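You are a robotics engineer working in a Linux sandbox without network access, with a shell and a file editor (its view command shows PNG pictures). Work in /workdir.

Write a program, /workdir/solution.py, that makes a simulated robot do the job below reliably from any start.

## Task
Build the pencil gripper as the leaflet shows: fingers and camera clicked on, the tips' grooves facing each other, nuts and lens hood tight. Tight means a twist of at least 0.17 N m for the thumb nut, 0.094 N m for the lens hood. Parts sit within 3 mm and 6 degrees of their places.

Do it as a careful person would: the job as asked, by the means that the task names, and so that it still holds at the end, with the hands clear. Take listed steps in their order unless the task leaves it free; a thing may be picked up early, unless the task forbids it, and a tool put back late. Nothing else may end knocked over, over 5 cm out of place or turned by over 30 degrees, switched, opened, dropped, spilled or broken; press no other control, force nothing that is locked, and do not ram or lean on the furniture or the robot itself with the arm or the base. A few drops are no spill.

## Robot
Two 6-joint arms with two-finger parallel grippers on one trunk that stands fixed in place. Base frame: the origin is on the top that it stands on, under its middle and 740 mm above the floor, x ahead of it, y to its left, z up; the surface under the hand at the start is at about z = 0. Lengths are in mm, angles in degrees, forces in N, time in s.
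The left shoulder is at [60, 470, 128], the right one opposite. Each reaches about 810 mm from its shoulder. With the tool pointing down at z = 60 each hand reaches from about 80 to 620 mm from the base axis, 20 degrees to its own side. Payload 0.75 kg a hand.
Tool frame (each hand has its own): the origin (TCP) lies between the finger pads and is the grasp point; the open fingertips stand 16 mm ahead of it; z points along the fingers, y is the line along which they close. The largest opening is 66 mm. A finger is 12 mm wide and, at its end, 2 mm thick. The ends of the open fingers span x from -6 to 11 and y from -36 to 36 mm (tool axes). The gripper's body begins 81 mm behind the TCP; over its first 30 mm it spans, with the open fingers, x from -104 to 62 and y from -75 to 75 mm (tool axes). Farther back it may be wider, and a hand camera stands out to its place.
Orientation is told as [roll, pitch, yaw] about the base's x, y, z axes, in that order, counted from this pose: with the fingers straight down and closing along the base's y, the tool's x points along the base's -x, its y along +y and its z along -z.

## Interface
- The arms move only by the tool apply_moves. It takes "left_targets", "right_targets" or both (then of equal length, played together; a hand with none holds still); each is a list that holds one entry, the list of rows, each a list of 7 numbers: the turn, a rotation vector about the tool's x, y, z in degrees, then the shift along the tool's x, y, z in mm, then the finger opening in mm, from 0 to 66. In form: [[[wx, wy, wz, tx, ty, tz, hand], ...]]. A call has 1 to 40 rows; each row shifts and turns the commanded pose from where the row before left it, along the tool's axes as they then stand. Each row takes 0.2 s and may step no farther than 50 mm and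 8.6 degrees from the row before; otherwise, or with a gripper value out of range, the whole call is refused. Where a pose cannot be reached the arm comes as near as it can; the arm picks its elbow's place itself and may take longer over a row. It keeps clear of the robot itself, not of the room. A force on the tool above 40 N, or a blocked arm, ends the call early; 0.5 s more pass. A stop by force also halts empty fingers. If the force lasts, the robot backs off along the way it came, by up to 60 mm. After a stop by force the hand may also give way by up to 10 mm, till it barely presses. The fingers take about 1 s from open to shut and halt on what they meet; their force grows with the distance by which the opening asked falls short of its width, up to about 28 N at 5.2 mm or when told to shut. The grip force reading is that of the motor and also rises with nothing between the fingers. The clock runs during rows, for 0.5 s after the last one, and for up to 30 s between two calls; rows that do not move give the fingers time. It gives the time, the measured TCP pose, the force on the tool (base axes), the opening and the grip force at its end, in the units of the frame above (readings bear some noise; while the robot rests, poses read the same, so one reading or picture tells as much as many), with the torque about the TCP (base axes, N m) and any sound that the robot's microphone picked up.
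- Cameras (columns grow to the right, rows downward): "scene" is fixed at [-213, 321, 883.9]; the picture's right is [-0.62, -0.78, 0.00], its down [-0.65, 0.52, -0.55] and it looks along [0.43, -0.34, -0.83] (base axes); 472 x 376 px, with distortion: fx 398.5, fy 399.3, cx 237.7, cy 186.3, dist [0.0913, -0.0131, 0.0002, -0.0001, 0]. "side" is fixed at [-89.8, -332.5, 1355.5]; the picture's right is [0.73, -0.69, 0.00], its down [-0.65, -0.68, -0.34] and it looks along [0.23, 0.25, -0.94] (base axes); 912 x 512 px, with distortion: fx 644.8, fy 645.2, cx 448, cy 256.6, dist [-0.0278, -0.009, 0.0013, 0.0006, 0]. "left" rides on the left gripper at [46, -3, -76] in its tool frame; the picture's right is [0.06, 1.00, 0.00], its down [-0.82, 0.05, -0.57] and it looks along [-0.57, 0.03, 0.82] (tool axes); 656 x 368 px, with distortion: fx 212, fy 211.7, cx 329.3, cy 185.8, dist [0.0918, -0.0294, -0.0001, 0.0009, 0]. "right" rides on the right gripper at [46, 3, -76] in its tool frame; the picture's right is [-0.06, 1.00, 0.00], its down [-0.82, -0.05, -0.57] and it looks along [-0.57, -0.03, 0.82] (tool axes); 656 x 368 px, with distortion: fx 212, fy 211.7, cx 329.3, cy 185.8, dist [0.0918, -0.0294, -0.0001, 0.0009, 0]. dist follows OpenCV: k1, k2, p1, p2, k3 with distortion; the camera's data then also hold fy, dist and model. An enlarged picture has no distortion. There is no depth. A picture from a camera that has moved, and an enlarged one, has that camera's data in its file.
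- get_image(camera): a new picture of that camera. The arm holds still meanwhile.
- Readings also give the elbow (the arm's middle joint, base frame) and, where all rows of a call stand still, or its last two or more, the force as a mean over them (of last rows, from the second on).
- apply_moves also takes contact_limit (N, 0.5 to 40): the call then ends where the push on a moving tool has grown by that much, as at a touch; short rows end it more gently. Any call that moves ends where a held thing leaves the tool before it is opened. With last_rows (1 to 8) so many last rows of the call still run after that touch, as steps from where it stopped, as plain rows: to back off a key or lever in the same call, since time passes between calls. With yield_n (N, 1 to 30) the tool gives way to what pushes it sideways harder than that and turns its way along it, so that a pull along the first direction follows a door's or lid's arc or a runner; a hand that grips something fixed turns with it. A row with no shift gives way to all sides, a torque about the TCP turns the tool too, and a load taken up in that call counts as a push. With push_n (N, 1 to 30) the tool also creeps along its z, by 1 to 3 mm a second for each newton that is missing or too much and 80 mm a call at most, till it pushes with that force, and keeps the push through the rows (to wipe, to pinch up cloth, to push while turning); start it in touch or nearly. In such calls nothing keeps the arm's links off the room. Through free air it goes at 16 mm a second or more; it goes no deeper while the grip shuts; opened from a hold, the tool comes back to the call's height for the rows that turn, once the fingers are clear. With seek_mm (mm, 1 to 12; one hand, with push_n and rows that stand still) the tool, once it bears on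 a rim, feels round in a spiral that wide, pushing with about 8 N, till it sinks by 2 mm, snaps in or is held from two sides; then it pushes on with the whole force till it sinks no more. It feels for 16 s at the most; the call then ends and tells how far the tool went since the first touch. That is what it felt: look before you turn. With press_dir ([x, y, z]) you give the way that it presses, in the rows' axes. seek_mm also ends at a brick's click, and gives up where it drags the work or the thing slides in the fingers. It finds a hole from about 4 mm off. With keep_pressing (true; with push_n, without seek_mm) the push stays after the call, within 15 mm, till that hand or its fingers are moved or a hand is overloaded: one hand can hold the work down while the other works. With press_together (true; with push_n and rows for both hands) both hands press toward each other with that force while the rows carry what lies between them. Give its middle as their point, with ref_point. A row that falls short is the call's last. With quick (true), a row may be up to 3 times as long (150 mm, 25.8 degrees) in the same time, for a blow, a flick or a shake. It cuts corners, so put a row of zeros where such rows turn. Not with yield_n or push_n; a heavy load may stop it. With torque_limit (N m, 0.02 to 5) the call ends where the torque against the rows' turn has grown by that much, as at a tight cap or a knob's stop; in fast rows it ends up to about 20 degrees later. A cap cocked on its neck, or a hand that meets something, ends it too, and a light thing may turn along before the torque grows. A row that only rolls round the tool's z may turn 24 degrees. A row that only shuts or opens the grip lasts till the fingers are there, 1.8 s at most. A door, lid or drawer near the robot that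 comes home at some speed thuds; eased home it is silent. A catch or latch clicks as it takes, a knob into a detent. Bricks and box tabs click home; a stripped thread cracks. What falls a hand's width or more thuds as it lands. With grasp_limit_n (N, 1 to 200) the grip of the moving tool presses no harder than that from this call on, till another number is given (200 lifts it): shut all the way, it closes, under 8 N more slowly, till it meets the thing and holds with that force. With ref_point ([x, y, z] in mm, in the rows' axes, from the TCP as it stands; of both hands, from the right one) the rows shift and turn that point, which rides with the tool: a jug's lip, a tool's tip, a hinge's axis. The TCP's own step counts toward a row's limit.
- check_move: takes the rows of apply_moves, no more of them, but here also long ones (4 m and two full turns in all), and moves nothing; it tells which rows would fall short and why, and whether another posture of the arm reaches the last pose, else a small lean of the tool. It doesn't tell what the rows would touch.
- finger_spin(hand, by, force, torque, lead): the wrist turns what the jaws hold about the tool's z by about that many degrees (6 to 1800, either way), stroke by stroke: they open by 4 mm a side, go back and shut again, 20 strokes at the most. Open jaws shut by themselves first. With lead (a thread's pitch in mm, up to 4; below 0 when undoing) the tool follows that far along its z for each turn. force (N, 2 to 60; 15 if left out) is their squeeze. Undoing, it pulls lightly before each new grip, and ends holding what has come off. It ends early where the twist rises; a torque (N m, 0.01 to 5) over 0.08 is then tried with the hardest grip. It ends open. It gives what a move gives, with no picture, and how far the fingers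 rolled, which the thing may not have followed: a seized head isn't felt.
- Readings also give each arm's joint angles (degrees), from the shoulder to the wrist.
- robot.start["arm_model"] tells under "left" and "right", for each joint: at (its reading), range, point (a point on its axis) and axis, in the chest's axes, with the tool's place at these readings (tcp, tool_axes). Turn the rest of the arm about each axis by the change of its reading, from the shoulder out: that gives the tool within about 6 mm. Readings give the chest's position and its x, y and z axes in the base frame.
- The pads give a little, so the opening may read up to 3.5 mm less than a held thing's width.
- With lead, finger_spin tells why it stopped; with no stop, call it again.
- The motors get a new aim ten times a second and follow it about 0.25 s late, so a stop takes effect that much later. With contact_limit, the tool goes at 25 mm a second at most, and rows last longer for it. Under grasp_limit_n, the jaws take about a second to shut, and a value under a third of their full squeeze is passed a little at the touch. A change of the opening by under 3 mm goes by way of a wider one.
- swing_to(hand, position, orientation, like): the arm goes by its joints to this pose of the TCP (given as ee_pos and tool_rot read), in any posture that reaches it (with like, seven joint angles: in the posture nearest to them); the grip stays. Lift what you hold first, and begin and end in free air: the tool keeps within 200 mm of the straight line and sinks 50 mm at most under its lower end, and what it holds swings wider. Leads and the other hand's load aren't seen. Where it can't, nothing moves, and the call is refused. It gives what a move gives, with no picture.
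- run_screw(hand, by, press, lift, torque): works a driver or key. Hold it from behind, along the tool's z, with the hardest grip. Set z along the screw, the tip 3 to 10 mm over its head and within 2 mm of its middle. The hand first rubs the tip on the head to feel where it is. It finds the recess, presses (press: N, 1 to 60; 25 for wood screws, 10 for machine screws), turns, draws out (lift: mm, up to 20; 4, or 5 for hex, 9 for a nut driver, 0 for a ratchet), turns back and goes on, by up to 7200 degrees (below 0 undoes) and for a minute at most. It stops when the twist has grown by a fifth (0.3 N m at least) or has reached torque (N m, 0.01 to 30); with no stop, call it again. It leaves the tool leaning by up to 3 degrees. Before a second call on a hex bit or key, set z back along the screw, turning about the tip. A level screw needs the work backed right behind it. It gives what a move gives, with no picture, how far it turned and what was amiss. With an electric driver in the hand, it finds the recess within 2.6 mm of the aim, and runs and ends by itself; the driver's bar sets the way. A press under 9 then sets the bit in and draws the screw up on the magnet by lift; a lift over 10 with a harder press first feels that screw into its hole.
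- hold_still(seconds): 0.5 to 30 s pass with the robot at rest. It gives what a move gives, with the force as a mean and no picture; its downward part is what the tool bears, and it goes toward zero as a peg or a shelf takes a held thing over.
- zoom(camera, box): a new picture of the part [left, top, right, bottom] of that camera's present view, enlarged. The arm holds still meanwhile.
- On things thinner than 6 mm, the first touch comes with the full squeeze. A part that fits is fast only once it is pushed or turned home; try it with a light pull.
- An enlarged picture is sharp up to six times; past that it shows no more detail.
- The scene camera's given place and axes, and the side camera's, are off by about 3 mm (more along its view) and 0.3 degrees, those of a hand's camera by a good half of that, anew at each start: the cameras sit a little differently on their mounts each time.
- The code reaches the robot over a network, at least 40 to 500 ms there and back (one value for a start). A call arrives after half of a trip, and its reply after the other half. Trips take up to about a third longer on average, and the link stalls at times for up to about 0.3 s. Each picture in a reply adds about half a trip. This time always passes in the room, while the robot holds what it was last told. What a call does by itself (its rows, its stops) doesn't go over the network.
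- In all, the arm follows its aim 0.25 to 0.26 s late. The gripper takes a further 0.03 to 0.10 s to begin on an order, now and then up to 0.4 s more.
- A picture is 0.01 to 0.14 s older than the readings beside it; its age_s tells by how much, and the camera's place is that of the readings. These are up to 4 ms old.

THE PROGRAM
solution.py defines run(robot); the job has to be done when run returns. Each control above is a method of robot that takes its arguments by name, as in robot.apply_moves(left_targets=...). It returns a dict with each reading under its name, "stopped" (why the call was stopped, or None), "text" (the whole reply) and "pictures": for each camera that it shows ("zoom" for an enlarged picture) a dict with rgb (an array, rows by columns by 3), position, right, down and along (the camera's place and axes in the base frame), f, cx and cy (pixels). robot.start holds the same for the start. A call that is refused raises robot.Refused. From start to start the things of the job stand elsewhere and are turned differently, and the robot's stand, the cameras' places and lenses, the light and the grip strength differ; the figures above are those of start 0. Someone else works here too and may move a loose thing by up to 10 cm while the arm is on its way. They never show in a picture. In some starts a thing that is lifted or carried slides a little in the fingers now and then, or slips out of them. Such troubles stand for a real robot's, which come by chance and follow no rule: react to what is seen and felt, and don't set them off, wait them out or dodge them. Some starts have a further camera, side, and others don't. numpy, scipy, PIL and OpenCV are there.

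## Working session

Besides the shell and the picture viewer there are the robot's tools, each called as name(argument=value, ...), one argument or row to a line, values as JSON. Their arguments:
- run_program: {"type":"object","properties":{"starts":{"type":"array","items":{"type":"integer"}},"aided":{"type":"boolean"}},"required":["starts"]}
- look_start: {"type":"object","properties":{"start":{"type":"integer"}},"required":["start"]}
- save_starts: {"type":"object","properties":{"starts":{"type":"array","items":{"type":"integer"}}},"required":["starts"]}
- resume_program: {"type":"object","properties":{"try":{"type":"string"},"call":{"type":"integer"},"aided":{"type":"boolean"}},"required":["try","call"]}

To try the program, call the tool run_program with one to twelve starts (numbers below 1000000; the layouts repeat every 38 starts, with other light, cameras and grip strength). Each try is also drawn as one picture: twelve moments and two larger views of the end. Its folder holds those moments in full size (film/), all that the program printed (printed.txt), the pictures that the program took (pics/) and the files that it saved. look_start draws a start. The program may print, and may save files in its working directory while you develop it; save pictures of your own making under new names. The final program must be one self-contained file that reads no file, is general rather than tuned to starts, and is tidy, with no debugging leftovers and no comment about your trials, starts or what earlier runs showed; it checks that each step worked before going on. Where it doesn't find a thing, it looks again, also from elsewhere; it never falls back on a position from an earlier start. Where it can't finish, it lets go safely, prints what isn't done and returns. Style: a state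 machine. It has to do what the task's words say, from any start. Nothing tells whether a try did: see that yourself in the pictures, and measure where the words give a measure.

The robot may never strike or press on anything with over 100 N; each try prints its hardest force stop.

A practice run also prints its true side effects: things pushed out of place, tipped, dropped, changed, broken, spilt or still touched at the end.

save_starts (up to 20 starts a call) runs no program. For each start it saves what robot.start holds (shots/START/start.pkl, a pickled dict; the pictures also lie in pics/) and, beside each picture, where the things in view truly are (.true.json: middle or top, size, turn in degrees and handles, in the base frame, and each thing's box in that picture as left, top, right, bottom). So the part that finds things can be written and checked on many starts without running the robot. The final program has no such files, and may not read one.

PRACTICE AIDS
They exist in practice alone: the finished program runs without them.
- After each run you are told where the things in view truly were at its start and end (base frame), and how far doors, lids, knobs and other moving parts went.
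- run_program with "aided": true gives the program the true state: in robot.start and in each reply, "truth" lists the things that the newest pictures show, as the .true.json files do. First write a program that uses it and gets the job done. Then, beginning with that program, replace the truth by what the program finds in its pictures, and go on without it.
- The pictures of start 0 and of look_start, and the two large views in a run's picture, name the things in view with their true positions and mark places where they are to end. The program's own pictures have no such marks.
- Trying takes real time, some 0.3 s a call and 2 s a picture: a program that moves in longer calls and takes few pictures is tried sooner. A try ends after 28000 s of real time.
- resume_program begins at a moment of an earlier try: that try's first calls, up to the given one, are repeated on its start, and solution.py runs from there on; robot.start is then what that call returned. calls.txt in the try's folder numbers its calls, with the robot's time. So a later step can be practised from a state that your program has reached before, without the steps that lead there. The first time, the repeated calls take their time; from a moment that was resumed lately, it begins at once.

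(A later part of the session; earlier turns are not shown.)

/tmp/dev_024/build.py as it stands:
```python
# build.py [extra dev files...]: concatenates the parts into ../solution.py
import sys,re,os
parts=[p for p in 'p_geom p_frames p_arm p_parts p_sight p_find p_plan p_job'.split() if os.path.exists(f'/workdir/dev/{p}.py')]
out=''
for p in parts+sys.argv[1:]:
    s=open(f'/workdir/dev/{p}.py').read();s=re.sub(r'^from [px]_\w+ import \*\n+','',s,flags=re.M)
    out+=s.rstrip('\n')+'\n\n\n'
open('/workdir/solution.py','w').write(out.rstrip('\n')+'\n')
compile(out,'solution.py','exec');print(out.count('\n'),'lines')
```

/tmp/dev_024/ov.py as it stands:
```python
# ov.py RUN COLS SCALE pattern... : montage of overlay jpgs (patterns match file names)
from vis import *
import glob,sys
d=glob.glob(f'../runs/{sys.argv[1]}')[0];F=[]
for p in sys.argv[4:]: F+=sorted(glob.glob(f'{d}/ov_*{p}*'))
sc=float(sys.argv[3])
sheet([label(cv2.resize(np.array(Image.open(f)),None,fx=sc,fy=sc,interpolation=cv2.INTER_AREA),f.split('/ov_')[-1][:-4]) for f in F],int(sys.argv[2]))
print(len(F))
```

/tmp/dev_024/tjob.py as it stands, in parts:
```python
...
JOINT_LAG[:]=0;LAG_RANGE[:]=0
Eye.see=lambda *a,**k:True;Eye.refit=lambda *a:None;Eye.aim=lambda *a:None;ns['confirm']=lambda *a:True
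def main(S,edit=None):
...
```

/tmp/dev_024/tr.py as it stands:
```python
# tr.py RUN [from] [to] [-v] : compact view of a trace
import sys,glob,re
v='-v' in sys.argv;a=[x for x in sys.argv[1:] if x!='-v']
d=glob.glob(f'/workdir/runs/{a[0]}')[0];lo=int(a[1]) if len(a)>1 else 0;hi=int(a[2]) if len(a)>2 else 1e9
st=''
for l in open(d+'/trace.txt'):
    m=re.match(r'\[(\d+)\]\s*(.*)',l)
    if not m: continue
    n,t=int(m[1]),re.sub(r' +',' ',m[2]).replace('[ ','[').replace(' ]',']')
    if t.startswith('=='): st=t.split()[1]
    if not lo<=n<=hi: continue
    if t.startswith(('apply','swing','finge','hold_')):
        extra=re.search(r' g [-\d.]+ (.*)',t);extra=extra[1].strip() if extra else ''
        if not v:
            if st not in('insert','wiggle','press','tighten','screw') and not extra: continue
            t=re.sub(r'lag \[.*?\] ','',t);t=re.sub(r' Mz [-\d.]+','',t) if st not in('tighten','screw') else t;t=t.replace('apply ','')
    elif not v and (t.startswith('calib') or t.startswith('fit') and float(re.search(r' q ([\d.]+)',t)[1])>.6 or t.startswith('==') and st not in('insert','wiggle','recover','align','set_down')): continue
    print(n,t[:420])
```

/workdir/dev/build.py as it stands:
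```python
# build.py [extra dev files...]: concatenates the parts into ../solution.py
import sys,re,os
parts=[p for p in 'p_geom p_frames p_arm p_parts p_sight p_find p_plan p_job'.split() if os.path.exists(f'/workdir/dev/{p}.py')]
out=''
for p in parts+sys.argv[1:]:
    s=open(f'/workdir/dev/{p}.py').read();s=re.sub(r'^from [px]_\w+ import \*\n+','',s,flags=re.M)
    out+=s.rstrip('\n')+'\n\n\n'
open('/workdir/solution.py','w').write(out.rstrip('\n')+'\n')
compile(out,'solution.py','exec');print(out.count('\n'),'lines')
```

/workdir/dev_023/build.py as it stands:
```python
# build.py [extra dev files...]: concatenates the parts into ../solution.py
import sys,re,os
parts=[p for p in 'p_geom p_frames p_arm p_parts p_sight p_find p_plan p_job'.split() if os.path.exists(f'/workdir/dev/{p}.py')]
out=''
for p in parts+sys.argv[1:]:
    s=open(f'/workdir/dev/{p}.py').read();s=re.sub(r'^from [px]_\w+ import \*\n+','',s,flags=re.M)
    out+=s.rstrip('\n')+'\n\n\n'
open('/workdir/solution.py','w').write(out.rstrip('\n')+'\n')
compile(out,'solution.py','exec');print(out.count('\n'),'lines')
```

```bash
cd /workdir/dev; python tr.py 024_start15 166 179 -v | cut -c1-200;  python ov.py 024_start15 1 1 0178_ 0182_031; (python build.py; python tfind.py 1 2 3 4 5 > /tmp/a.txt & python tfind.py 6 7 8 9 10 > /tmp/b.txt; wait; cat /tmp/a.txt /tmp/b.txt)
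```

```text
166 apply l 5 [59.2 224.5 51.5] lag [0.01 -1.45 -0.8 0.29 0.2 -0.06] F [-0.1 0.8 -5.7] h 24.6 Mz -0.06 w 55.3 g 22.2 
166 == review 3 cpu 54
167 fit left motor shell q 0.86 n 1757 f 212 moved [0.09 -0.19 0.39 -0. -0.11 -0.03] 
167 == carry 3 cpu 54
167 INJECTED drop at row 5
168 apply l 9 [169.3 176.9 57.2] lag [-14.35 19.17 -47.01 0.36 27.24 -0.04] F [-2.8 6.1 -0.9] h 30.5 Mz 0.03 w 65.1 g 0.1 
168 == recover 3 cpu 54 a move was stopped
168 == back_off 3 cpu 54
169 apply l 1 [171.3 175.4 58.2] lag [0.27 -1.19 0.26 0.05 -0.39 0.08] F [-0.9 2.4 -2.2] h 31.5 Mz 0.02 w 17.1 g 0.0 
170 apply l 3 [171.5 175. 58.6] lag [0.28 -1.15 0.31 0.07 -0.37 0.08] F [-1. 1.4 -3.2] h 31.9 Mz 0.01 w 0.0 g 17.6 
171 apply l 1 [173.9 173.2 60.2] lag [0.26 -0.96 0.12 0.11 -0.07 -0.07] F [-1.2 3.4 -4.2] Mz 0.0 w 0.0 g 17.2 
172 apply l 3 [174.1 173.1 60.4] lag [0.23 -0.94 0.13 0.24 -0.06 -0.07] F [0.5 -0.1 -0.2] Mz 0.03 w 61.6 g 0.0 
173 apply l 9 [177.4 169.1 110.8] lag [0.51 -1.78 0.25 -0.01 0.01 0.05] F [0.1 0.9 -5.5] Mz -0.06 w 61.6 g 0.0 
173 == choose 3 cpu 54
173 == search 3 cpu 54
174 swing l 0 [177.6 168.5 111.1] lag [0.54 -1.79 0.32 -0.09 0.08 0.04] F [0.6 -0.4 -1.] Mz 0.01 w 61.6 g 0.0 
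175 apply l 33 [191.1 179.7 299.2] lag [-0.14 -1.56 -0.08 0.25 0.19 0.32] F [3.4 -7.8 5.2] Mz 0.01 w 66.1 g 0.0 
178 guesses 3s []
179 apply l 9 [316.9 128.6 296.1] lag [-0.1 -0.34 -0.48 -0.07 -0.2 -0.11] F [-7.4 8.6 -8.] Mz 0.0 w 66.1 g 0.0 
2
2400 lines
1 45s worst 0.51 err 6.8 base 0.80 [323. 103.] -89.5; finger 0.76; camera 0.86; hood 0.95
2 62s worst 0.67 err 4.5 base 0.85 [319.   3.] -90.2; finger 0.75; camera 0.79; hood 0.91
3 70s worst 0.66 err 11.7 base 0.83 [316. -48.] -90.0; finger 0.75; camera 0.83; hood 0.86
4 54s worst 0.64 err 5.7 base 0.75 [270.  47.] -90.6; finger 0.81; camera 0.76; hood 0.90
5 69s worst 0.46 err 8.6 base 0.76 [317. 105.] -89.4; finger 0.74; camera 0.77; hood 0.87
6 40s worst 0.69 err 9.1 base 0.84 [274. -48.] -90.6; finger 0.79; camera 0.91; hood 0.84
7 59s worst 0.65 err 18.2 base 0.85 [317.   7.] -89.0; finger 0.71; camera 0.78; hood 0.93
8 55s worst 0.72 err 4.3 base 0.88 [321.   0.] -90.5; finger 0.78; camera 0.84; hood 0.93
9 63s worst 0.53 err 12.3 base 0.81 [329.   1.] -89.6; finger 0.73; camera 0.78; hood 0.91
10 70s worst 0.66 err 9.2 base 0.87 [316. -53.] -90.7; finger 0.78; camera 0.85; hood 0.94
```

View /tmp/v.png

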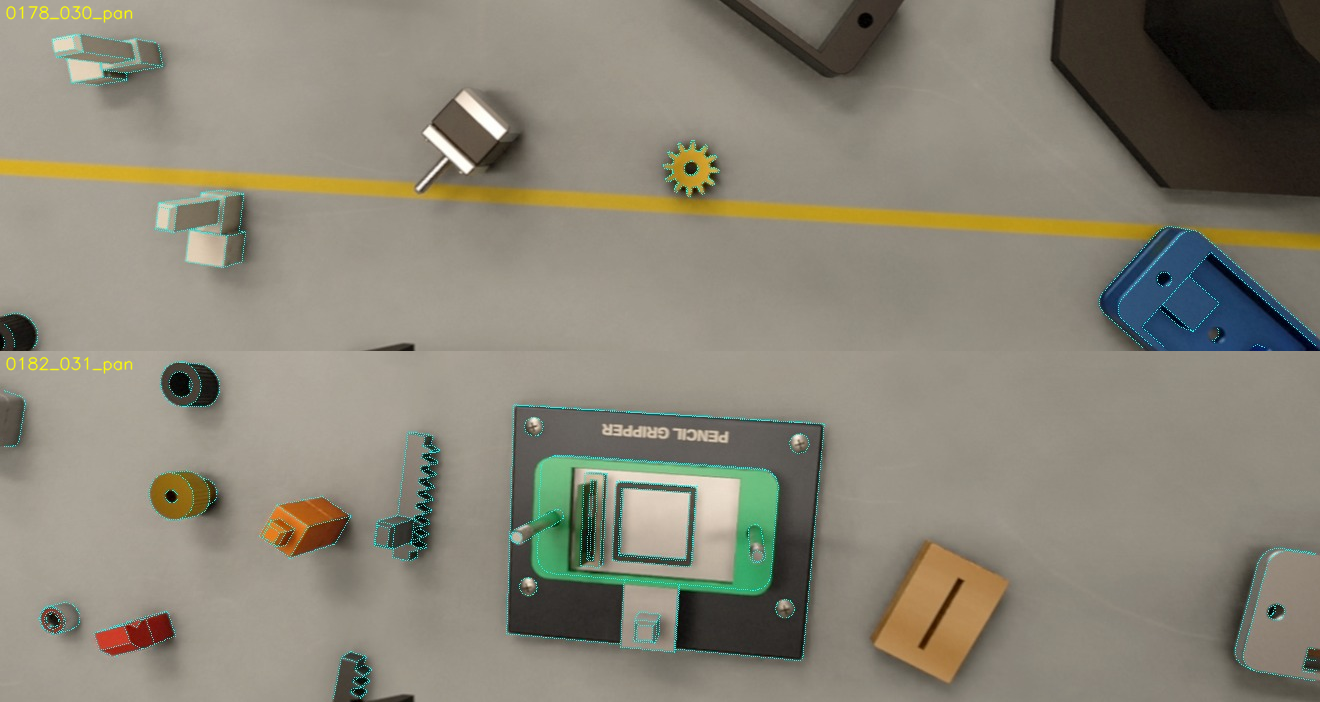

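```bash
cd /workdir/dev; export OMP_NUM_THREADS=1 OPENBLAS_NUM_THREADS=1; sed -i "s/ns\['confirm'\]=lambda \*a:True/ns['confirm']=lambda *a:True;ns['proof']=lambda *a:1;Eye.screen=lambda *a:None;Eye.refit=lambda *a:Fit(SAME,0,0,1,100)/" tjob.py; (python tjob.py 1 4 > /tmp/a.txt 2>&1 & python tjob.py 6 9 > /tmp/b.txt 2>&1; wait; cat /tmp/a.txt /tmp/b.txt | cut -c1-700); python build.py x_debug
```

```text
1 38s cpu 568 calls l:board(0,0) l:motor(2,16) l:ring(1,8) l:shell(0,0) l:guide(1,8) l:pinion(1,0) r:jaw(3,0)>[165.  25.]0 l:jaw(0,0) r:jaw(4,24) l:cover(0,0) l:bearing(3,24) l:nut(1,0) r:nut(3,0)>[165.   0.]0 l:nut(0,0) r:finger(4,0)>[165.  26.]0 l:finger(1,0) r:finger(4,0)>[165.  24.]0 l:finger(1,0) l:tip(1,0) r:tip(7,32)>[190.  25.]0 l:tip(0,0) l:post(1,8) l:camera(0,0) l:hood(0,0) | the gripper is built; 
4 25s cpu 551 calls l:board(0,0) r:motor(1,8) l:ring(2,16) r:shell(1,8) l:guide(0,0) r:pinion(2,8) r:jaw(2,16) r:jaw(1,0) l:cover(0,0) l:bearing(0,0) l:nut(0,0) l:nut(0,0) l:finger(1,0) r:finger(2,16) l:tip(1,0) r:tip(1,8) r:post(4,0)>[165.   0.]0 l:post(1,8) r:camera(3,8) r:hood(3,0)>[165.   0.]0 l:hood(0,0) | the gripper is built; 
6 21s cpu 621 calls l:board(2,16) r:motor(0,0) l:ring(2,16) l:shell(1,8) l:guide(2,16) r:pinion(2,8) r:jaw(0,0) r:jaw(0,0) l:cover(1,8) r:bearing(0,0) r:nut(0,0) r:nut(0,0) r:finger(1,0) r:finger(2,8) r:tip(0,0) r:tip(4,24) r:post(1,8) r:camera(0,0) r:hood(0,0) | the gripper is built; 
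9 23s cpu 564 calls l:board(1,8) r:motor(0,0) l:ring(1,8) l:shell(1,8) l:guide(1,8) l:pinion(1,0) r:jaw(2,8) r:jaw(4,32) l:cover(1,8) r:bearing(1,8) l:nut(1,0) r:nut(0,0) r:finger(3,16) r:finger(1,0) r:tip(2,16) r:tip(2,24) r:post(6,0)>[165.   0.]0 l:post(3,8) r:camera(4,8) r:hood(2,0) | the gripper is built; 
2536 lines
```

run_program(
  starts=[17,18,19,20,21,22,23,24,25,26,27,28],
)

```text
start 17: the program ran to its end; ended at 471 s after 236 calls; force stops 1, the hardest at 45 N; side effects: none; picture: runs/025_start17/film.png
truly, at the start (base frame, mm): gripper motor middle [366.0, 160.0, 28.0], turned -82.0 degrees; driver board middle [414.0, 304.0, 18.0], turned -92.0 degrees; light ring middle [153.0, 340.0, 4.0], turned 159.0 degrees; motor shell middle [123.0, 141.0, 12.0], turned 166.0 degrees; jaw guide middle [215.0, 462.0, 8.0], turned 85.0 degrees; pinion middle [292.0, -61.0, 5.0], turned 162.0 degrees; slotted cover middle [292.0, 240.0, 15.0], turned -84.0 degrees; ball bearing middle [307.0, -236.0, 5.0], turned -180.0 degrees; toothed jaw middle [373.0, -200.0, 17.0], turned -20.0 degrees; grooved tip middle [437.0, 45.0, 15.0], turned -6.0 degrees; toothed jaw middle [124.0, -166.0, 17.0], turned -15.0 degrees; grooved tip middle [51.0, -312.0, 15.0], turned 32.0 degrees; camera post middle [464.0, -368.0, 25.0], turned 108.0 degrees; thumb nut middle [374.0, -297.0, 12.0], turned -58.0 degrees; gripper finger middle [164.0, -9.0, 26.0], turned -14.0 degrees; thumb nut middle [384.0, -129.0, 12.0], turned 164.0 degrees
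truly, at the end (base frame, mm): gripper motor middle [270.0, 50.0, 56.0], turned -90.0 degrees; driver board middle [270.0, 21.0, 41.0], turned -90.0 degrees; light ring middle [270.0, 49.0, 32.0], turned -90.0 degrees; motor shell middle [270.0, 50.0, 48.0], turned 90.0 degrees; jaw guide middle [215.0, 462.0, 8.0], turned 85.0 degrees; pinion middle [292.0, -61.0, 5.0], turned 162.0 degrees; slotted cover middle [292.0, 240.0, 15.0], turned -84.0 degrees; ball bearing middle [307.0, -236.0, 5.0], turned -180.0 degrees; toothed jaw middle [373.0, -200.0, 17.0], turned -20.0 degrees; grooved tip middle [437.0, 45.0, 15.0], turned -6.0 degrees; toothed jaw middle [124.0, -166.0, 17.0], turned -15.0 degrees; grooved tip middle [51.0, -312.0, 15.0], turned 32.0 degrees; camera post middle [464.0, -368.0, 25.0], turned 108.0 degrees; thumb nut middle [374.0, -297.0, 12.0], turned -58.0 degrees; gripper finger middle [164.0, -9.0, 26.0], turned -14.0 degrees; thumb nut middle [384.0, -129.0, 12.0], turned 164.0 degrees
a move was stopped
the hand does not get to the jaw guide
no clear way was found
no clear way was found
no clear way was found
no clear way was found
no clear way was found
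no clear way was found
no clear way was found
no clear way was found
no clear way was found
no clear way was found
no clear way was found
no clear way was found
not mounted: jaw guide, pinion, toothed jaw, toothed jaw, slotted cover, ball bearing, thumb nut, thumb nut, gripper finger, gripper finger, grooved tip, grooved tip, camera post, camera, lens hood

start 18: the program ran to its end; ended at 777 s after 348 calls; force stops 0; side effects: none; picture: runs/025_start18/film.png
truly, at the start (base frame, mm): gripper motor middle [113.0, 2.0, 28.0], turned -17.0 degrees; driver board middle [396.0, 125.0, 18.0], turned -108.0 degrees; light ring middle [101.0, 132.0, 4.0], turned -32.0 degrees; motor shell middle [305.0, 127.0, 12.0], turned -103.0 degrees; jaw guide middle [126.0, 270.0, 8.0], turned -141.0 degrees; pinion middle [184.0, 33.0, 5.0], turned 41.0 degrees; slotted cover middle [336.0, 287.0, 15.0], turned -99.0 degrees; ball bearing middle [181.0, -273.0, 5.0], turned 128.0 degrees; toothed jaw middle [351.0, -168.0, 17.0], turned 27.0 degrees; grooved tip middle [275.0, -187.0, 15.0], turned 93.0 degrees; toothed jaw middle [210.0, -452.0, 17.0], turned -1.0 degrees; grooved tip middle [446.0, -360.0, 15.0], turned 172.0 degrees; camera post middle [191.0, -158.0, 25.0], turned -65.0 degrees; thumb nut middle [172.0, -359.0, 12.0], turned -61.0 degrees; gripper finger middle [388.0, -368.0, 26.0], turned 0.0 degrees; thumb nut middle [304.0, -226.0, 12.0], turned 88.0 degrees
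truly, at the end (base frame, mm): gripper motor middle [270.0, -50.0, 56.0], turned 90.0 degrees; driver board middle [270.0, -78.0, 41.0], turned 90.0 degrees; light ring middle [270.0, -50.0, 32.0], turned -90.0 degrees; motor shell middle [270.0, -50.0, 48.0], turned -90.0 degrees; jaw guide middle [270.0, -50.0, 68.0], turned 90.0 degrees; pinion middle [270.0, -49.0, 70.0], turned 0.0 degrees; slotted cover middle [336.0, 287.0, 15.0], turned -99.0 degrees; ball bearing middle [181.0, -273.0, 5.0], turned 128.0 degrees; toothed jaw middle [287.0, -50.0, 82.0], turned -90.0 degrees; grooved tip middle [275.0, -187.0, 15.0], turned 93.0 degrees; toothed jaw middle [210.0, -452.0, 17.0], turned -1.0 degrees; grooved tip middle [446.0, -360.0, 15.0], turned 172.0 degrees; camera post middle [191.0, -158.0, 25.0], turned -65.0 degrees; thumb nut middle [172.0, -359.0, 12.0], turned -61.0 degrees; gripper finger middle [388.0, -368.0, 26.0], turned 0.0 degrees; thumb nut middle [304.0, -226.0, 12.0], turned 88.0 degrees
the light ring does not go in
the light ring is not seen in the hand
the light ring is not seen in the hand
the light ring is not seen in the hand
the hand does not get to the toothed jaw
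no clear way was found
no clear way was found
no clear way was found
no clear way was found
no clear way was found
no clear way was found
no clear way was found
no clear way was found
no clear way was found
no clear way was found
no clear way was found
no clear way was found
not mounted: toothed jaw, slotted cover, ball bearing, thumb nut, thumb nut, gripper finger, gripper finger, grooved tip, grooved tip, camera post, camera, lens hood

start 19: the program ran to its end; ended at 1953 s after 1055 calls; force stops 0; side effects: none; picture: runs/025_start19/film.png
truly, at the start (base frame, mm): gripper motor middle [149.0, 82.0, 28.0], turned -26.0 degrees; driver board middle [434.0, 237.0, 18.0], turned -67.0 degrees; light ring middle [549.0, 344.0, 4.0], turned 110.0 degrees; motor shell middle [439.0, 60.0, 12.0], turned -70.0 degrees; jaw guide middle [227.0, 301.0, 8.0], turned 85.0 degrees; pinion middle [157.0, -324.0, 5.0], turned -53.0 degrees; slotted cover middle [305.0, 333.0, 15.0], turned -90.0 degrees; ball bearing middle [499.0, -87.0, 5.0], turned 132.0 degrees; toothed jaw middle [240.0, -128.0, 17.0], turned 178.0 degrees; grooved tip middle [286.0, -402.0, 15.0], turned 27.0 degrees; toothed jaw middle [503.0, -292.0, 17.0], turned -175.0 degrees; grooved tip middle [367.0, -374.0, 15.0], turned 97.0 degrees; camera post middle [158.0, -1.0, 25.0], turned 123.0 degrees; thumb nut middle [326.0, 121.0, 12.0], turned -136.0 degrees; gripper finger middle [308.0, -326.0, 26.0], turned 47.0 degrees; thumb nut middle [240.0, -222.0, 12.0], turned -94.0 degrees
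truly, at the end (base frame, mm): gripper motor middle [320.0, 0.0, 56.0], turned -90.0 degrees; light ring middle [320.0, 0.0, 32.0], turned 90.0 degrees; motor shell middle [320.0, 0.0, 48.0], turned -90.0 degrees; jaw guide middle [319.0, 0.0, 68.0], turned -90.0 degrees; pinion middle [320.0, 0.0, 70.0], turned -180.0 degrees; slotted cover middle [320.0, -1.0, 79.0], turned 90.0 degrees; ball bearing middle [320.0, 0.0, 79.0], turned 107.0 degrees; toothed jaw middle [337.0, 0.0, 82.0], turned -90.0 degrees; grooved tip middle [320.0, -15.0, 138.0], turned 91.0 degrees; toothed jaw middle [303.0, 1.0, 82.0], turned 91.0 degrees; grooved tip middle [320.0, 16.0, 138.0], turned -90.0 degrees; camera post middle [368.0, 0.0, 53.0], turned 179.0 degrees; thumb nut middle [320.0, 46.0, 94.0], turned -154.0 degrees; gripper finger middle [310.0, -15.0, 113.0], turned 91.0 degrees; thumb nut middle [320.0, -46.0, 94.0], turned -112.0 degrees; gripper finger middle [329.0, 16.0, 113.0], turned -90.0 degrees
a move was stopped
the gripper is built

start 20: the program ran to its end; ended at 1663 s after 874 calls; force stops 0; side effects: none; picture: runs/025_start20/film.png
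truly, at the start (base frame, mm): gripper motor middle [197.0, -149.0, 28.0], turned -96.0 degrees; driver board middle [367.0, 111.0, 18.0], turned -66.0 degrees; light ring middle [130.0, 118.0, 4.0], turned 167.0 degrees; motor shell middle [131.0, -21.0, 12.0], turned 73.0 degrees; jaw guide middle [124.0, 298.0, 8.0], turned 82.0 degrees; pinion middle [301.0, 93.0, 5.0], turned 69.0 degrees; slotted cover middle [389.0, 271.0, 15.0], turned -69.0 degrees; ball bearing middle [209.0, -434.0, 5.0], turned 91.0 degrees; toothed jaw middle [298.0, -309.0, 17.0], turned -167.0 degrees; grooved tip middle [261.0, -393.0, 15.0], turned -104.0 degrees; toothed jaw middle [428.0, 28.0, 17.0], turned 135.0 degrees; grooved tip middle [365.0, -139.0, 15.0], turned 56.0 degrees; camera post middle [169.0, -319.0, 25.0], turned -70.0 degrees; thumb nut middle [346.0, -213.0, 12.0], turned -39.0 degrees; gripper finger middle [310.0, -357.0, 26.0], turned 57.0 degrees; thumb nut middle [406.0, -293.0, 12.0], turned 23.0 degrees
truly, at the end (base frame, mm): gripper motor middle [270.0, -50.0, 56.0], turned -89.0 degrees; driver board middle [270.0, -77.0, 41.0], turned -90.0 degrees; light ring middle [270.0, -50.0, 32.0], turned -90.0 degrees; motor shell middle [270.0, -50.0, 48.0], turned 90.0 degrees; jaw guide middle [270.0, -50.0, 68.0], turned -90.0 degrees; pinion middle [270.0, -51.0, 70.0], turned -155.0 degrees; slotted cover middle [270.0, -50.0, 79.0], turned 90.0 degrees; ball bearing middle [270.0, -51.0, 79.0], turned 77.0 degrees; toothed jaw middle [287.0, -52.0, 82.0], turned -91.0 degrees; grooved tip middle [270.0, -35.0, 138.0], turned -90.0 degrees; toothed jaw middle [253.0, -50.0, 82.0], turned 90.0 degrees; grooved tip middle [270.0, -67.0, 138.0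], turned 91.0 degrees; camera post middle [318.0, -50.0, 53.0], turned -91.0 degrees; thumb nut middle [270.0, -96.0, 94.0], turned -49.0 degrees; gripper finger middle [261.0, -66.0, 113.0], turned 90.0 degrees; thumb nut middle [270.0, -4.0, 94.0], turned 41.0 degrees
the gripper is built

start 21: the program ran to its end; ended at 2059 s after 1108 calls; force stops 0; side effects: none; picture: runs/025_start21/film.png
truly, at the start (base frame, mm): gripper motor middle [173.0, 93.0, 28.0], turned -79.0 degrees; driver board middle [352.0, 287.0, 18.0], turned -61.0 degrees; light ring middle [231.0, 173.0, 4.0], turned 174.0 degrees; motor shell middle [458.0, 114.0, 12.0], turned -20.0 degrees; jaw guide middle [162.0, 322.0, 8.0], turned -111.0 degrees; pinion middle [556.0, -230.0, 5.0], turned -140.0 degrees; slotted cover middle [453.0, 321.0, 15.0], turned -63.0 degrees; ball bearing middle [315.0, -164.0, 5.0], turned -51.0 degrees; toothed jaw middle [344.0, -283.0, 17.0], turned -60.0 degrees; grooved tip middle [221.0, -149.0, 15.0], turned -126.0 degrees; toothed jaw middle [398.0, -208.0, 17.0], turned 74.0 degrees; grooved tip middle [481.0, -276.0, 15.0], turned 28.0 degrees; camera post middle [314.0, -103.0, 25.0], turned 121.0 degrees; thumb nut middle [485.0, 1.0, 12.0], turned 24.0 degrees; gripper finger middle [136.0, -250.0, 26.0], turned -83.0 degrees; thumb nut middle [293.0, -230.0, 12.0], turned 174.0 degrees
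truly, at the end (base frame, mm): gripper motor middle [320.0, 0.0, 56.0], turned 90.0 degrees; light ring middle [320.0, 0.0, 32.0], turned -90.0 degrees; motor shell middle [320.0, 0.0, 48.0], turned -90.0 degrees; jaw guide middle [320.0, 0.0, 68.0], turned 90.0 degrees; slotted cover middle [320.0, 0.0, 79.0], turned 90.0 degrees; ball bearing middle [320.0, 0.0, 79.0], turned 122.0 degrees; toothed jaw middle [303.0, 1.0, 82.0], turned 90.0 degrees; grooved tip middle [320.0, -15.0, 138.0], turned 90.0 degrees; toothed jaw middle [337.0, 0.0, 82.0], turned -91.0 degrees; grooved tip middle [320.0, 16.0, 138.0], turned -90.0 degrees; camera post middle [368.0, 0.0, 53.0], turned -179.0 degrees; thumb nut middle [320.0, -46.0, 94.0], turned -69.0 degrees; gripper finger middle [330.0, 16.0, 113.0], turned -91.0 degrees; thumb nut middle [320.0, 46.0, 94.0], turned -176.0 degrees; gripper finger middle [311.0, -15.0, 113.0], turned 90.0 degrees; wrist camera middle [368.0, 0.0, 85.0], turned -84.0 degrees
the motor shell is not where it was
the fingers missed the lens hood
the fingers missed the lens hood
the gripper is built

start 22: the program ran to its end; ended at 2030 s after 1072 calls; force stops 0; side effects: none; picture: runs/025_start22/film.png
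truly, at the start (base frame, mm): gripper motor middle [340.0, 524.0, 28.0], turned -58.0 degrees; driver board middle [333.0, 366.0, 18.0], turned -107.0 degrees; light ring middle [256.0, 264.0, 4.0], turned -178.0 degrees; motor shell middle [124.0, 113.0, 12.0], turned 66.0 degrees; jaw guide middle [213.0, 491.0, 8.0], turned -118.0 degrees; pinion middle [452.0, 170.0, 5.0], turned 10.0 degrees; slotted cover middle [436.0, 423.0, 15.0], turned -71.0 degrees; ball bearing middle [471.0, 273.0, 5.0], turned -14.0 degrees; toothed jaw middle [130.0, -28.0, 17.0], turned -62.0 degrees; grooved tip middle [352.0, 208.0, 15.0], turned 156.0 degrees; toothed jaw middle [287.0, -273.0, 17.0], turned -78.0 degrees; grooved tip middle [213.0, -32.0, 15.0], turned -49.0 degrees; camera post middle [297.0, -211.0, 25.0], turned -134.0 degrees; thumb nut middle [354.0, -51.0, 12.0], turned -68.0 degrees; gripper finger middle [82.0, -241.0, 26.0], turned 92.0 degrees; thumb nut middle [534.0, -218.0, 12.0], turned -124.0 degrees
truly, at the end (base frame, mm): gripper motor middle [320.0, 100.0, 56.0], turned 180.0 degrees; driver board middle [320.0, 71.0, 41.0], turned -90.0 degrees; light ring middle [320.0, 100.0, 32.0], turned 90.0 degrees; motor shell middle [320.0, 100.0, 48.0], turned -90.0 degrees; jaw guide middle [320.0, 100.0, 68.0], turned 90.0 degrees; pinion middle [320.0, 100.0, 70.0], turned -4.0 degrees; slotted cover middle [320.0, 100.0, 79.0], turned -90.0 degrees; ball bearing middle [320.0, 100.0, 79.0], turned 39.0 degrees; toothed jaw middle [337.0, 99.0, 82.0], turned -90.0 degrees; grooved tip middle [320.0, 85.0, 138.0], turned 89.0 degrees; toothed jaw middle [303.0, 101.0, 82.0], turned 89.0 degrees; grooved tip middle [319.0, 115.0, 138.0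], turned -90.0 degrees; camera post middle [368.0, 100.0, 53.0], turned 176.0 degrees; thumb nut middle [320.0, 146.0, 94.0], turned -103.0 degrees; gripper finger middle [311.0, 85.0, 113.0], turned 89.0 degrees; thumb nut middle [320.0, 54.0, 94.0], turned -40.0 degrees
the hand does not get to the jaw guide
the hand does not get to the jaw guide
the hand does not get to the jaw guide
the hand does not get to the jaw guide
the gripper is built

start 23: the program ran to its end; ended at 1953 s after 1102 calls; force stops 0; side effects: none; picture: runs/025_start23/film.png
truly, at the start (base frame, mm): gripper motor middle [397.0, 89.0, 28.0], turned 53.0 degrees; driver board middle [380.0, 280.0, 18.0], turned -89.0 degrees; light ring middle [199.0, 314.0, 4.0], turned -80.0 degrees; motor shell middle [37.0, 178.0, 12.0], turned 43.0 degrees; jaw guide middle [292.0, 252.0, 8.0], turned -80.0 degrees; pinion middle [460.0, -127.0, 5.0], turned -60.0 degrees; slotted cover middle [348.0, 414.0, 15.0], turned -104.0 degrees; ball bearing middle [273.0, -61.0, 5.0], turned -161.0 degrees; toothed jaw middle [206.0, -232.0, 17.0], turned 130.0 degrees; grooved tip middle [410.0, 32.0, 15.0], turned -37.0 degrees; toothed jaw middle [22.0, -136.0, 17.0], turned 108.0 degrees; grooved tip middle [230.0, -24.0, 15.0], turned -125.0 degrees; camera post middle [376.0, -269.0, 25.0], turned 109.0 degrees; thumb nut middle [317.0, -199.0, 12.0], turned 73.0 degrees; gripper finger middle [233.0, -98.0, 26.0], turned -97.0 degrees; thumb nut middle [109.0, -43.0, 12.0], turned 56.0 degrees
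truly, at the end (base frame, mm): gripper motor middle [270.0, 100.0, 56.0], turned 90.0 degrees; driver board middle [270.0, 73.0, 41.0], turned -90.0 degrees; light ring middle [270.0, 100.0, 32.0], turned -90.0 degrees; motor shell middle [270.0, 100.0, 48.0], turned 90.0 degrees; jaw guide middle [270.0, 100.0, 68.0], turned -90.0 degrees; pinion middle [270.0, 101.0, 70.0], turned -30.0 degrees; slotted cover middle [270.0, 100.0, 79.0], turned 90.0 degrees; ball bearing middle [271.0, 101.0, 79.0], turned -106.0 degrees; toothed jaw middle [287.0, 101.0, 82.0], turned -90.0 degrees; grooved tip middle [270.0, 85.0, 138.0], turned 90.0 degrees; toothed jaw middle [253.0, 101.0, 82.0], turned 90.0 degrees; grooved tip middle [271.0, 117.0, 138.0], turned -90.0 degrees; camera post middle [318.0, 100.0, 53.0], turned 88.0 degrees; thumb nut middle [270.0, 54.0, 94.0], turned -92.0 degrees; gripper finger middle [260.0, 85.0, 113.0], turned 90.0 degrees; thumb nut middle [270.0, 146.0, 94.0], turned 48.0 degrees
no way was found to take the pinion to its seat
no way was found to take the pinion to its seat
no way was found to take the pinion to its seat
the gripper is built

start 24: the program ran to its end; ended at 2763 s after 1333 calls; force stops 1, the hardest at 49 N; side effects: none; picture: runs/025_start24/film.png
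truly, at the start (base frame, mm): gripper motor middle [379.0, -193.0, 28.0], turned 97.0 degrees; driver board middle [454.0, 153.0, 18.0], turned -101.0 degrees; light ring middle [18.0, 319.0, 4.0], turned -33.0 degrees; motor shell middle [277.0, 210.0, 12.0], turned 66.0 degrees; jaw guide middle [61.0, 107.0, 8.0], turned 90.0 degrees; pinion middle [384.0, -16.0, 5.0], turned 156.0 degrees; slotted cover middle [284.0, 349.0, 15.0], turned -80.0 degrees; ball bearing middle [417.0, 79.0, 5.0], turned -67.0 degrees; toothed jaw middle [24.0, -141.0, 17.0], turned -112.0 degrees; grooved tip middle [200.0, -184.0, 15.0], turned 0.0 degrees; toothed jaw middle [141.0, -140.0, 17.0], turned -168.0 degrees; grooved tip middle [408.0, 37.0, 15.0], turned 169.0 degrees; camera post middle [297.0, -233.0, 25.0], turned -79.0 degrees; thumb nut middle [234.0, -133.0, 12.0], turned 36.0 degrees; gripper finger middle [147.0, 55.0, 26.0], turned -67.0 degrees; thumb nut middle [372.0, 153.0, 12.0], turned -104.0 degrees
truly, at the end (base frame, mm): gripper motor middle [270.0, 49.0, 56.0], turned -180.0 degrees; driver board middle [270.0, 21.0, 41.0], turned -90.0 degrees; light ring middle [271.0, 50.0, 32.0], turned -90.0 degrees; motor shell middle [270.0, 50.0, 48.0], turned 90.0 degrees; jaw guide middle [271.0, 50.0, 68.0], turned 90.0 degrees; pinion middle [270.0, 49.0, 70.0], turned -103.0 degrees; slotted cover middle [270.0, 50.0, 79.0], turned -90.0 degrees; ball bearing middle [270.0, 50.0, 79.0], turned -108.0 degrees; toothed jaw middle [254.0, 45.0, 82.0], turned 89.0 degrees; grooved tip middle [270.0, 28.0, 138.0], turned 89.0 degrees; toothed jaw middle [287.0, 52.0, 82.0], turned -90.0 degrees; grooved tip middle [270.0, 68.0, 138.0], turned -90.0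 degrees; camera post middle [150.0, -5.0, 14.0], turned -20.0 degrees; thumb nut middle [270.0, 4.0, 94.0], turned 1.0 degrees; gripper finger middle [280.0, 68.0, 113.0], turned -90.0 degrees; thumb nut middle [270.0, 96.0, 94.0], turned 154.0 degrees
the hand does not get to the light ring
the hand does not get to the light ring
the hand does not get to the light ring
the hand does not get to the light ring
the hand does not get to the light ring
the hand does not get to the light ring
a move was stopped
the lens hood is not seen in the hand
the lens hood is not seen in the hand
a move was stopped
the fingers missed the lens hood
the lens hood is not fast in its seat
the fingers missed the lens hood
the lens hood is not fast in its seat
the fingers missed the lens hood
the lens hood is not fast in its seat
the fingers missed the lens hood
the lens hood is not fast in its seat
the lens hood is not where it was
the fingers missed the lens hood
not mounted: lens hood

start 25: the program ran to its end; ended at 339 s after 185 calls; force stops 1, the hardest at 40 N; side effects: pg motor on the floor; picture: runs/025_start25/film.png
truly, at the start (base frame, mm): gripper motor middle [53.0, 281.0, 28.0], turned -9.0 degrees; driver board middle [411.0, 309.0, 18.0], turned -93.0 degrees; light ring middle [256.0, 262.0, 4.0], turned 82.0 degrees; motor shell middle [409.0, 195.0, 12.0], turned 131.0 degrees; jaw guide middle [267.0, 427.0, 8.0], turned -80.0 degrees; pinion middle [441.0, 67.0, 5.0], turned -147.0 degrees; slotted cover middle [410.0, 412.0, 15.0], turned -67.0 degrees; ball bearing middle [523.0, 179.0, 5.0], turned 7.0 degrees; toothed jaw middle [391.0, -172.0, 17.0], turned 2.0 degrees; grooved tip middle [450.0, -78.0, 15.0], turned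 -42.0 degrees; toothed jaw middle [334.0, -225.0, 17.0], turned 170.0 degrees; grooved tip middle [79.0, 22.0, 15.0], turned -127.0 degrees; camera post middle [290.0, -282.0, 25.0], turned -170.0 degrees; thumb nut middle [144.0, 179.0, 12.0], turned -43.0 degrees; gripper finger middle [151.0, -129.0, 26.0], turned -57.0 degrees; thumb nut middle [358.0, -37.0, 12.0], turned -1.0 degrees
truly, at the end (base frame, mm): gripper motor middle [718.0, 139.0, -725.0], turned 31.0 degrees; driver board middle [320.0, 72.0, 41.0], turned -90.0 degrees; light ring middle [256.0, 262.0, 4.0], turned 82.0 degrees; motor shell middle [409.0, 195.0, 12.0], turned 131.0 degrees; jaw guide middle [267.0, 427.0, 8.0], turned -80.0 degrees; pinion middle [441.0, 67.0, 5.0], turned -147.0 degrees; slotted cover middle [410.0, 412.0, 15.0], turned -67.0 degrees; ball bearing middle [523.0, 179.0, 5.0], turned 7.0 degrees; toothed jaw middle [391.0, -172.0, 17.0], turned 2.0 degrees; grooved tip middle [450.0, -78.0, 15.0], turned -42.0 degrees; toothed jaw middle [334.0, -225.0, 17.0], turned 170.0 degrees; grooved tip middle [78.0, 12.0, 7.0], turned 32.0 degrees; camera post middle [290.0, -282.0, 25.0], turned -170.0 degrees; thumb nut middle [144.0, 179.0, 12.0], turned -43.0 degrees; gripper finger middle [151.0, -129.0, 26.0], turned -57.0 degrees; thumb nut middle [358.0, -37.0, 12.0], turned -1.0 degrees
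a pose is out of reach
no clear way was found
no clear way was found
no clear way was found
no clear way was found
no clear way was found
a pose is out of reach
a pose is out of reach
a pose is out of reach
a pose is out of reach
no clear way was found
a pose is out of reach
a pose is out of reach
a pose is out of reach
a pose is out of reach
a pose is out of reach
a pose is out of reach
not mounted: motor, light ring, motor shell, jaw guide, pinion, toothed jaw, toothed jaw, slotted cover, ball bearing, thumb nut, thumb nut, gripper finger, gripper finger, grooved tip, grooved tip, camera post, camera, lens hood

start 26: the program ran to its end; ended at 783 s after 400 calls; force stops 0; side effects: none; picture: runs/025_start26/film.png
truly, at the start (base frame, mm): gripper motor middle [440.0, 51.0, 28.0], turned 172.0 degrees; driver board middle [406.0, 130.0, 18.0], turned -119.0 degrees; light ring middle [174.0, 100.0, 4.0], turned -36.0 degrees; motor shell middle [291.0, 146.0, 12.0], turned -100.0 degrees; jaw guide middle [126.0, 304.0, 8.0], turned -43.0 degrees; pinion middle [155.0, -44.0, 5.0], turned -38.0 degrees; slotted cover middle [345.0, 294.0, 15.0], turned -64.0 degrees; ball bearing middle [257.0, -161.0, 5.0], turned -45.0 degrees; toothed jaw middle [347.0, -430.0, 17.0], turned -37.0 degrees; grooved tip middle [377.0, -93.0, 15.0], turned 70.0 degrees; toothed jaw middle [406.0, -174.0, 17.0], turned 167.0 degrees; grooved tip middle [441.0, -228.0, 15.0], turned 75.0 degrees; camera post middle [327.0, -238.0, 25.0], turned -51.0 degrees; thumb nut middle [400.0, -32.0, 12.0], turned 153.0 degrees; gripper finger middle [394.0, -243.0, 26.0], turned -29.0 degrees; thumb nut middle [447.0, -49.0, 12.0], turned 167.0 degrees
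truly, at the end (base frame, mm): light ring middle [270.0, -50.0, 32.0], turned 90.0 degrees; motor shell middle [270.0, -50.0, 48.0], turned 90.0 degrees; jaw guide middle [270.0, -50.0, 68.0], turned 90.0 degrees; pinion middle [271.0, -50.0, 70.0], turned -61.0 degrees; slotted cover middle [270.0, -50.0, 79.0], turned 90.0 degrees; ball bearing middle [257.0, -161.0, 5.0], turned -45.0 degrees; toothed jaw middle [287.0, -50.0, 82.0], turned -89.0 degrees; grooved tip middle [377.0, -93.0, 15.0], turned 70.0 degrees; toothed jaw middle [254.0, -50.0, 82.0], turned 89.0 degrees; grooved tip middle [441.0, -228.0, 15.0], turned 75.0 degrees; camera post middle [327.0, -238.0, 25.0], turned -51.0 degrees; thumb nut middle [400.0, -32.0, 12.0], turned 153.0 degrees; gripper finger middle [394.0, -243.0, 26.0], turned -29.0 degrees; thumb nut middle [447.0, -49.0, 12.0], turned 167.0 degrees; gripper finger middle [140.0, -2.0, 26.0], turned 0.0 degrees; wrist camera middle [167.0, 74.0, 16.0], turned 60.0 degrees
no way was found to take the ball bearing to its seat
no way was found to take the ball bearing to its seat
no way was found to take the ball bearing to its seat
no way was found to take the ball bearing to its seat
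no way was found to take the ball bearing to its seat
not mounted: ball bearing, thumb nut, thumb nut, gripper finger, gripper finger, grooved tip, grooved tip, camera post, camera, lens hood

start 27: the program ran to its end; ended at 2149 s after 1018 calls; force stops 0; side effects: none; picture: runs/025_start27/film.png
truly, at the start (base frame, mm): gripper motor middle [281.0, 268.0, 28.0], turned 114.0 degrees; driver board middle [423.0, 210.0, 18.0], turned -78.0 degrees; light ring middle [196.0, 172.0, 4.0], turned 172.0 degrees; motor shell middle [462.0, 135.0, 12.0], turned -174.0 degrees; jaw guide middle [226.0, 453.0, 8.0], turned -86.0 degrees; pinion middle [89.0, 114.0, 5.0], turned 97.0 degrees; slotted cover middle [339.0, 365.0, 15.0], turned -82.0 degrees; ball bearing middle [201.0, -49.0, 5.0], turned -100.0 degrees; toothed jaw middle [218.0, -195.0, 17.0], turned -48.0 degrees; grooved tip middle [484.0, -46.0, 15.0], turned 45.0 degrees; toothed jaw middle [224.0, -120.0, 17.0], turned -155.0 degrees; grooved tip middle [185.0, 62.0, 15.0], turned 175.0 degrees; camera post middle [251.0, 20.0, 25.0], turned 52.0 degrees; thumb nut middle [412.0, -81.0, 12.0], turned -14.0 degrees; gripper finger middle [423.0, -260.0, 26.0], turned 148.0 degrees; thumb nut middle [540.0, -227.0, 12.0], turned -107.0 degrees
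truly, at the end (base frame, mm): gripper motor middle [320.0, 50.0, 56.0], turned 90.0 degrees; light ring middle [320.0, 50.0, 32.0], turned 90.0 degrees; motor shell middle [320.0, 49.0, 48.0], turned 90.0 degrees; jaw guide middle [320.0, 50.0, 68.0], turned 90.0 degrees; pinion middle [320.0, 50.0, 70.0], turned 91.0 degrees; slotted cover middle [320.0, 50.0, 79.0], turned -90.0 degrees; ball bearing middle [320.0, 50.0, 79.0], turned -140.0 degrees; toothed jaw middle [337.0, 50.0, 82.0], turned -91.0 degrees; grooved tip middle [320.0, 33.0, 138.0], turned 90.0 degrees; toothed jaw middle [303.0, 50.0, 82.0], turned 90.0 degrees; grooved tip middle [320.0, 66.0, 138.0], turned -90.0 degrees; camera post middle [368.0, 50.0, 53.0], turned -93.0 degrees; thumb nut middle [320.0, 96.0, 94.0], turned 3.0 degrees; gripper finger middle [311.0, 34.0, 113.0], turned 90.0 degrees; thumb nut middle [320.0, 4.0, 94.0], turned 120.0 degrees; gripper finger middle [329.0, 66.0, 113.0], turned -90.0 degrees
the hand does not get to the jaw guide
the hand does not get to the jaw guide
the hand does not get to the jaw guide
the hand does not get to the jaw guide
the hand does not get to the jaw guide
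the hand does not get to the jaw guide
the hand does not get to the jaw guide
the hand does not get to the jaw guide
the gripper is built

start 28: the program ran to its end; ended at 2929 s after 1208 calls; force stops 0; side effects: none; picture: runs/025_start28/film.png
truly, at the start (base frame, mm): gripper motor middle [428.0, 160.0, 28.0], turned -76.0 degrees; driver board middle [336.0, 248.0, 18.0], turned -101.0 degrees; light ring middle [197.0, 249.0, 4.0], turned 25.0 degrees; motor shell middle [158.0, 121.0, 12.0], turned 97.0 degrees; jaw guide middle [236.0, 379.0, 8.0], turned -11.0 degrees; pinion middle [472.0, -227.0, 5.0], turned 164.0 degrees; slotted cover middle [359.0, 368.0, 15.0], turned -81.0 degrees; ball bearing middle [195.0, -13.0, 5.0], turned 150.0 degrees; toothed jaw middle [181.0, 30.0, 17.0], turned 16.0 degrees; grooved tip middle [336.0, -227.0, 15.0], turned 4.0 degrees; toothed jaw middle [458.0, -350.0, 17.0], turned -66.0 degrees; grooved tip middle [174.0, -212.0, 15.0], turned 86.0 degrees; camera post middle [417.0, 112.0, 25.0], turned -90.0 degrees; thumb nut middle [625.0, -192.0, 12.0], turned 97.0 degrees; gripper finger middle [423.0, -20.0, 26.0], turned -70.0 degrees; thumb nut middle [578.0, -152.0, 12.0], turned 41.0 degrees
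truly, at the end (base frame, mm): gripper motor middle [320.0, 49.0, 56.0], turned -90.0 degrees; driver board middle [321.0, 23.0, 41.0], turned -90.0 degrees; light ring middle [320.0, 50.0, 32.0], turned -90.0 degrees; motor shell middle [320.0, 50.0, 48.0], turned 90.0 degrees; jaw guide middle [320.0, 50.0, 68.0], turned -90.0 degrees; pinion middle [320.0, 50.0, 70.0], turned -148.0 degrees; slotted cover middle [320.0, 49.0, 79.0], turned -90.0 degrees; ball bearing middle [320.0, 50.0, 79.0], turned 114.0 degrees; toothed jaw middle [337.0, 51.0, 82.0], turned -91.0 degrees; grooved tip middle [319.0, 55.0, 145.0], turned -90.0 degrees; toothed jaw middle [304.0, 49.0, 82.0], turned 89.0 degrees; grooved tip middle [320.0, 32.0, 138.0], turned 89.0 degrees; camera post middle [368.0, 50.0, 53.0], turned 179.0 degrees; thumb nut middle [320.0, 4.0, 94.0], turned -27.0 degrees; gripper finger middle [311.0, 33.0, 113.0], turned 89.0 degrees; thumb nut middle [320.0, 96.0, 94.0], turned -110.0 degrees
the grooved tip is not fast in its seat
the grooved tip is not fast in its seat
the way up was stopped
the grooved tip is not fast in its seat
the way up was stopped
the grooved tip is not fast in its seat
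the grooved tip is not where it was
no way was found to take the grooved tip to its seat
no way was found to take the grooved tip to its seat
the gripper is built
```

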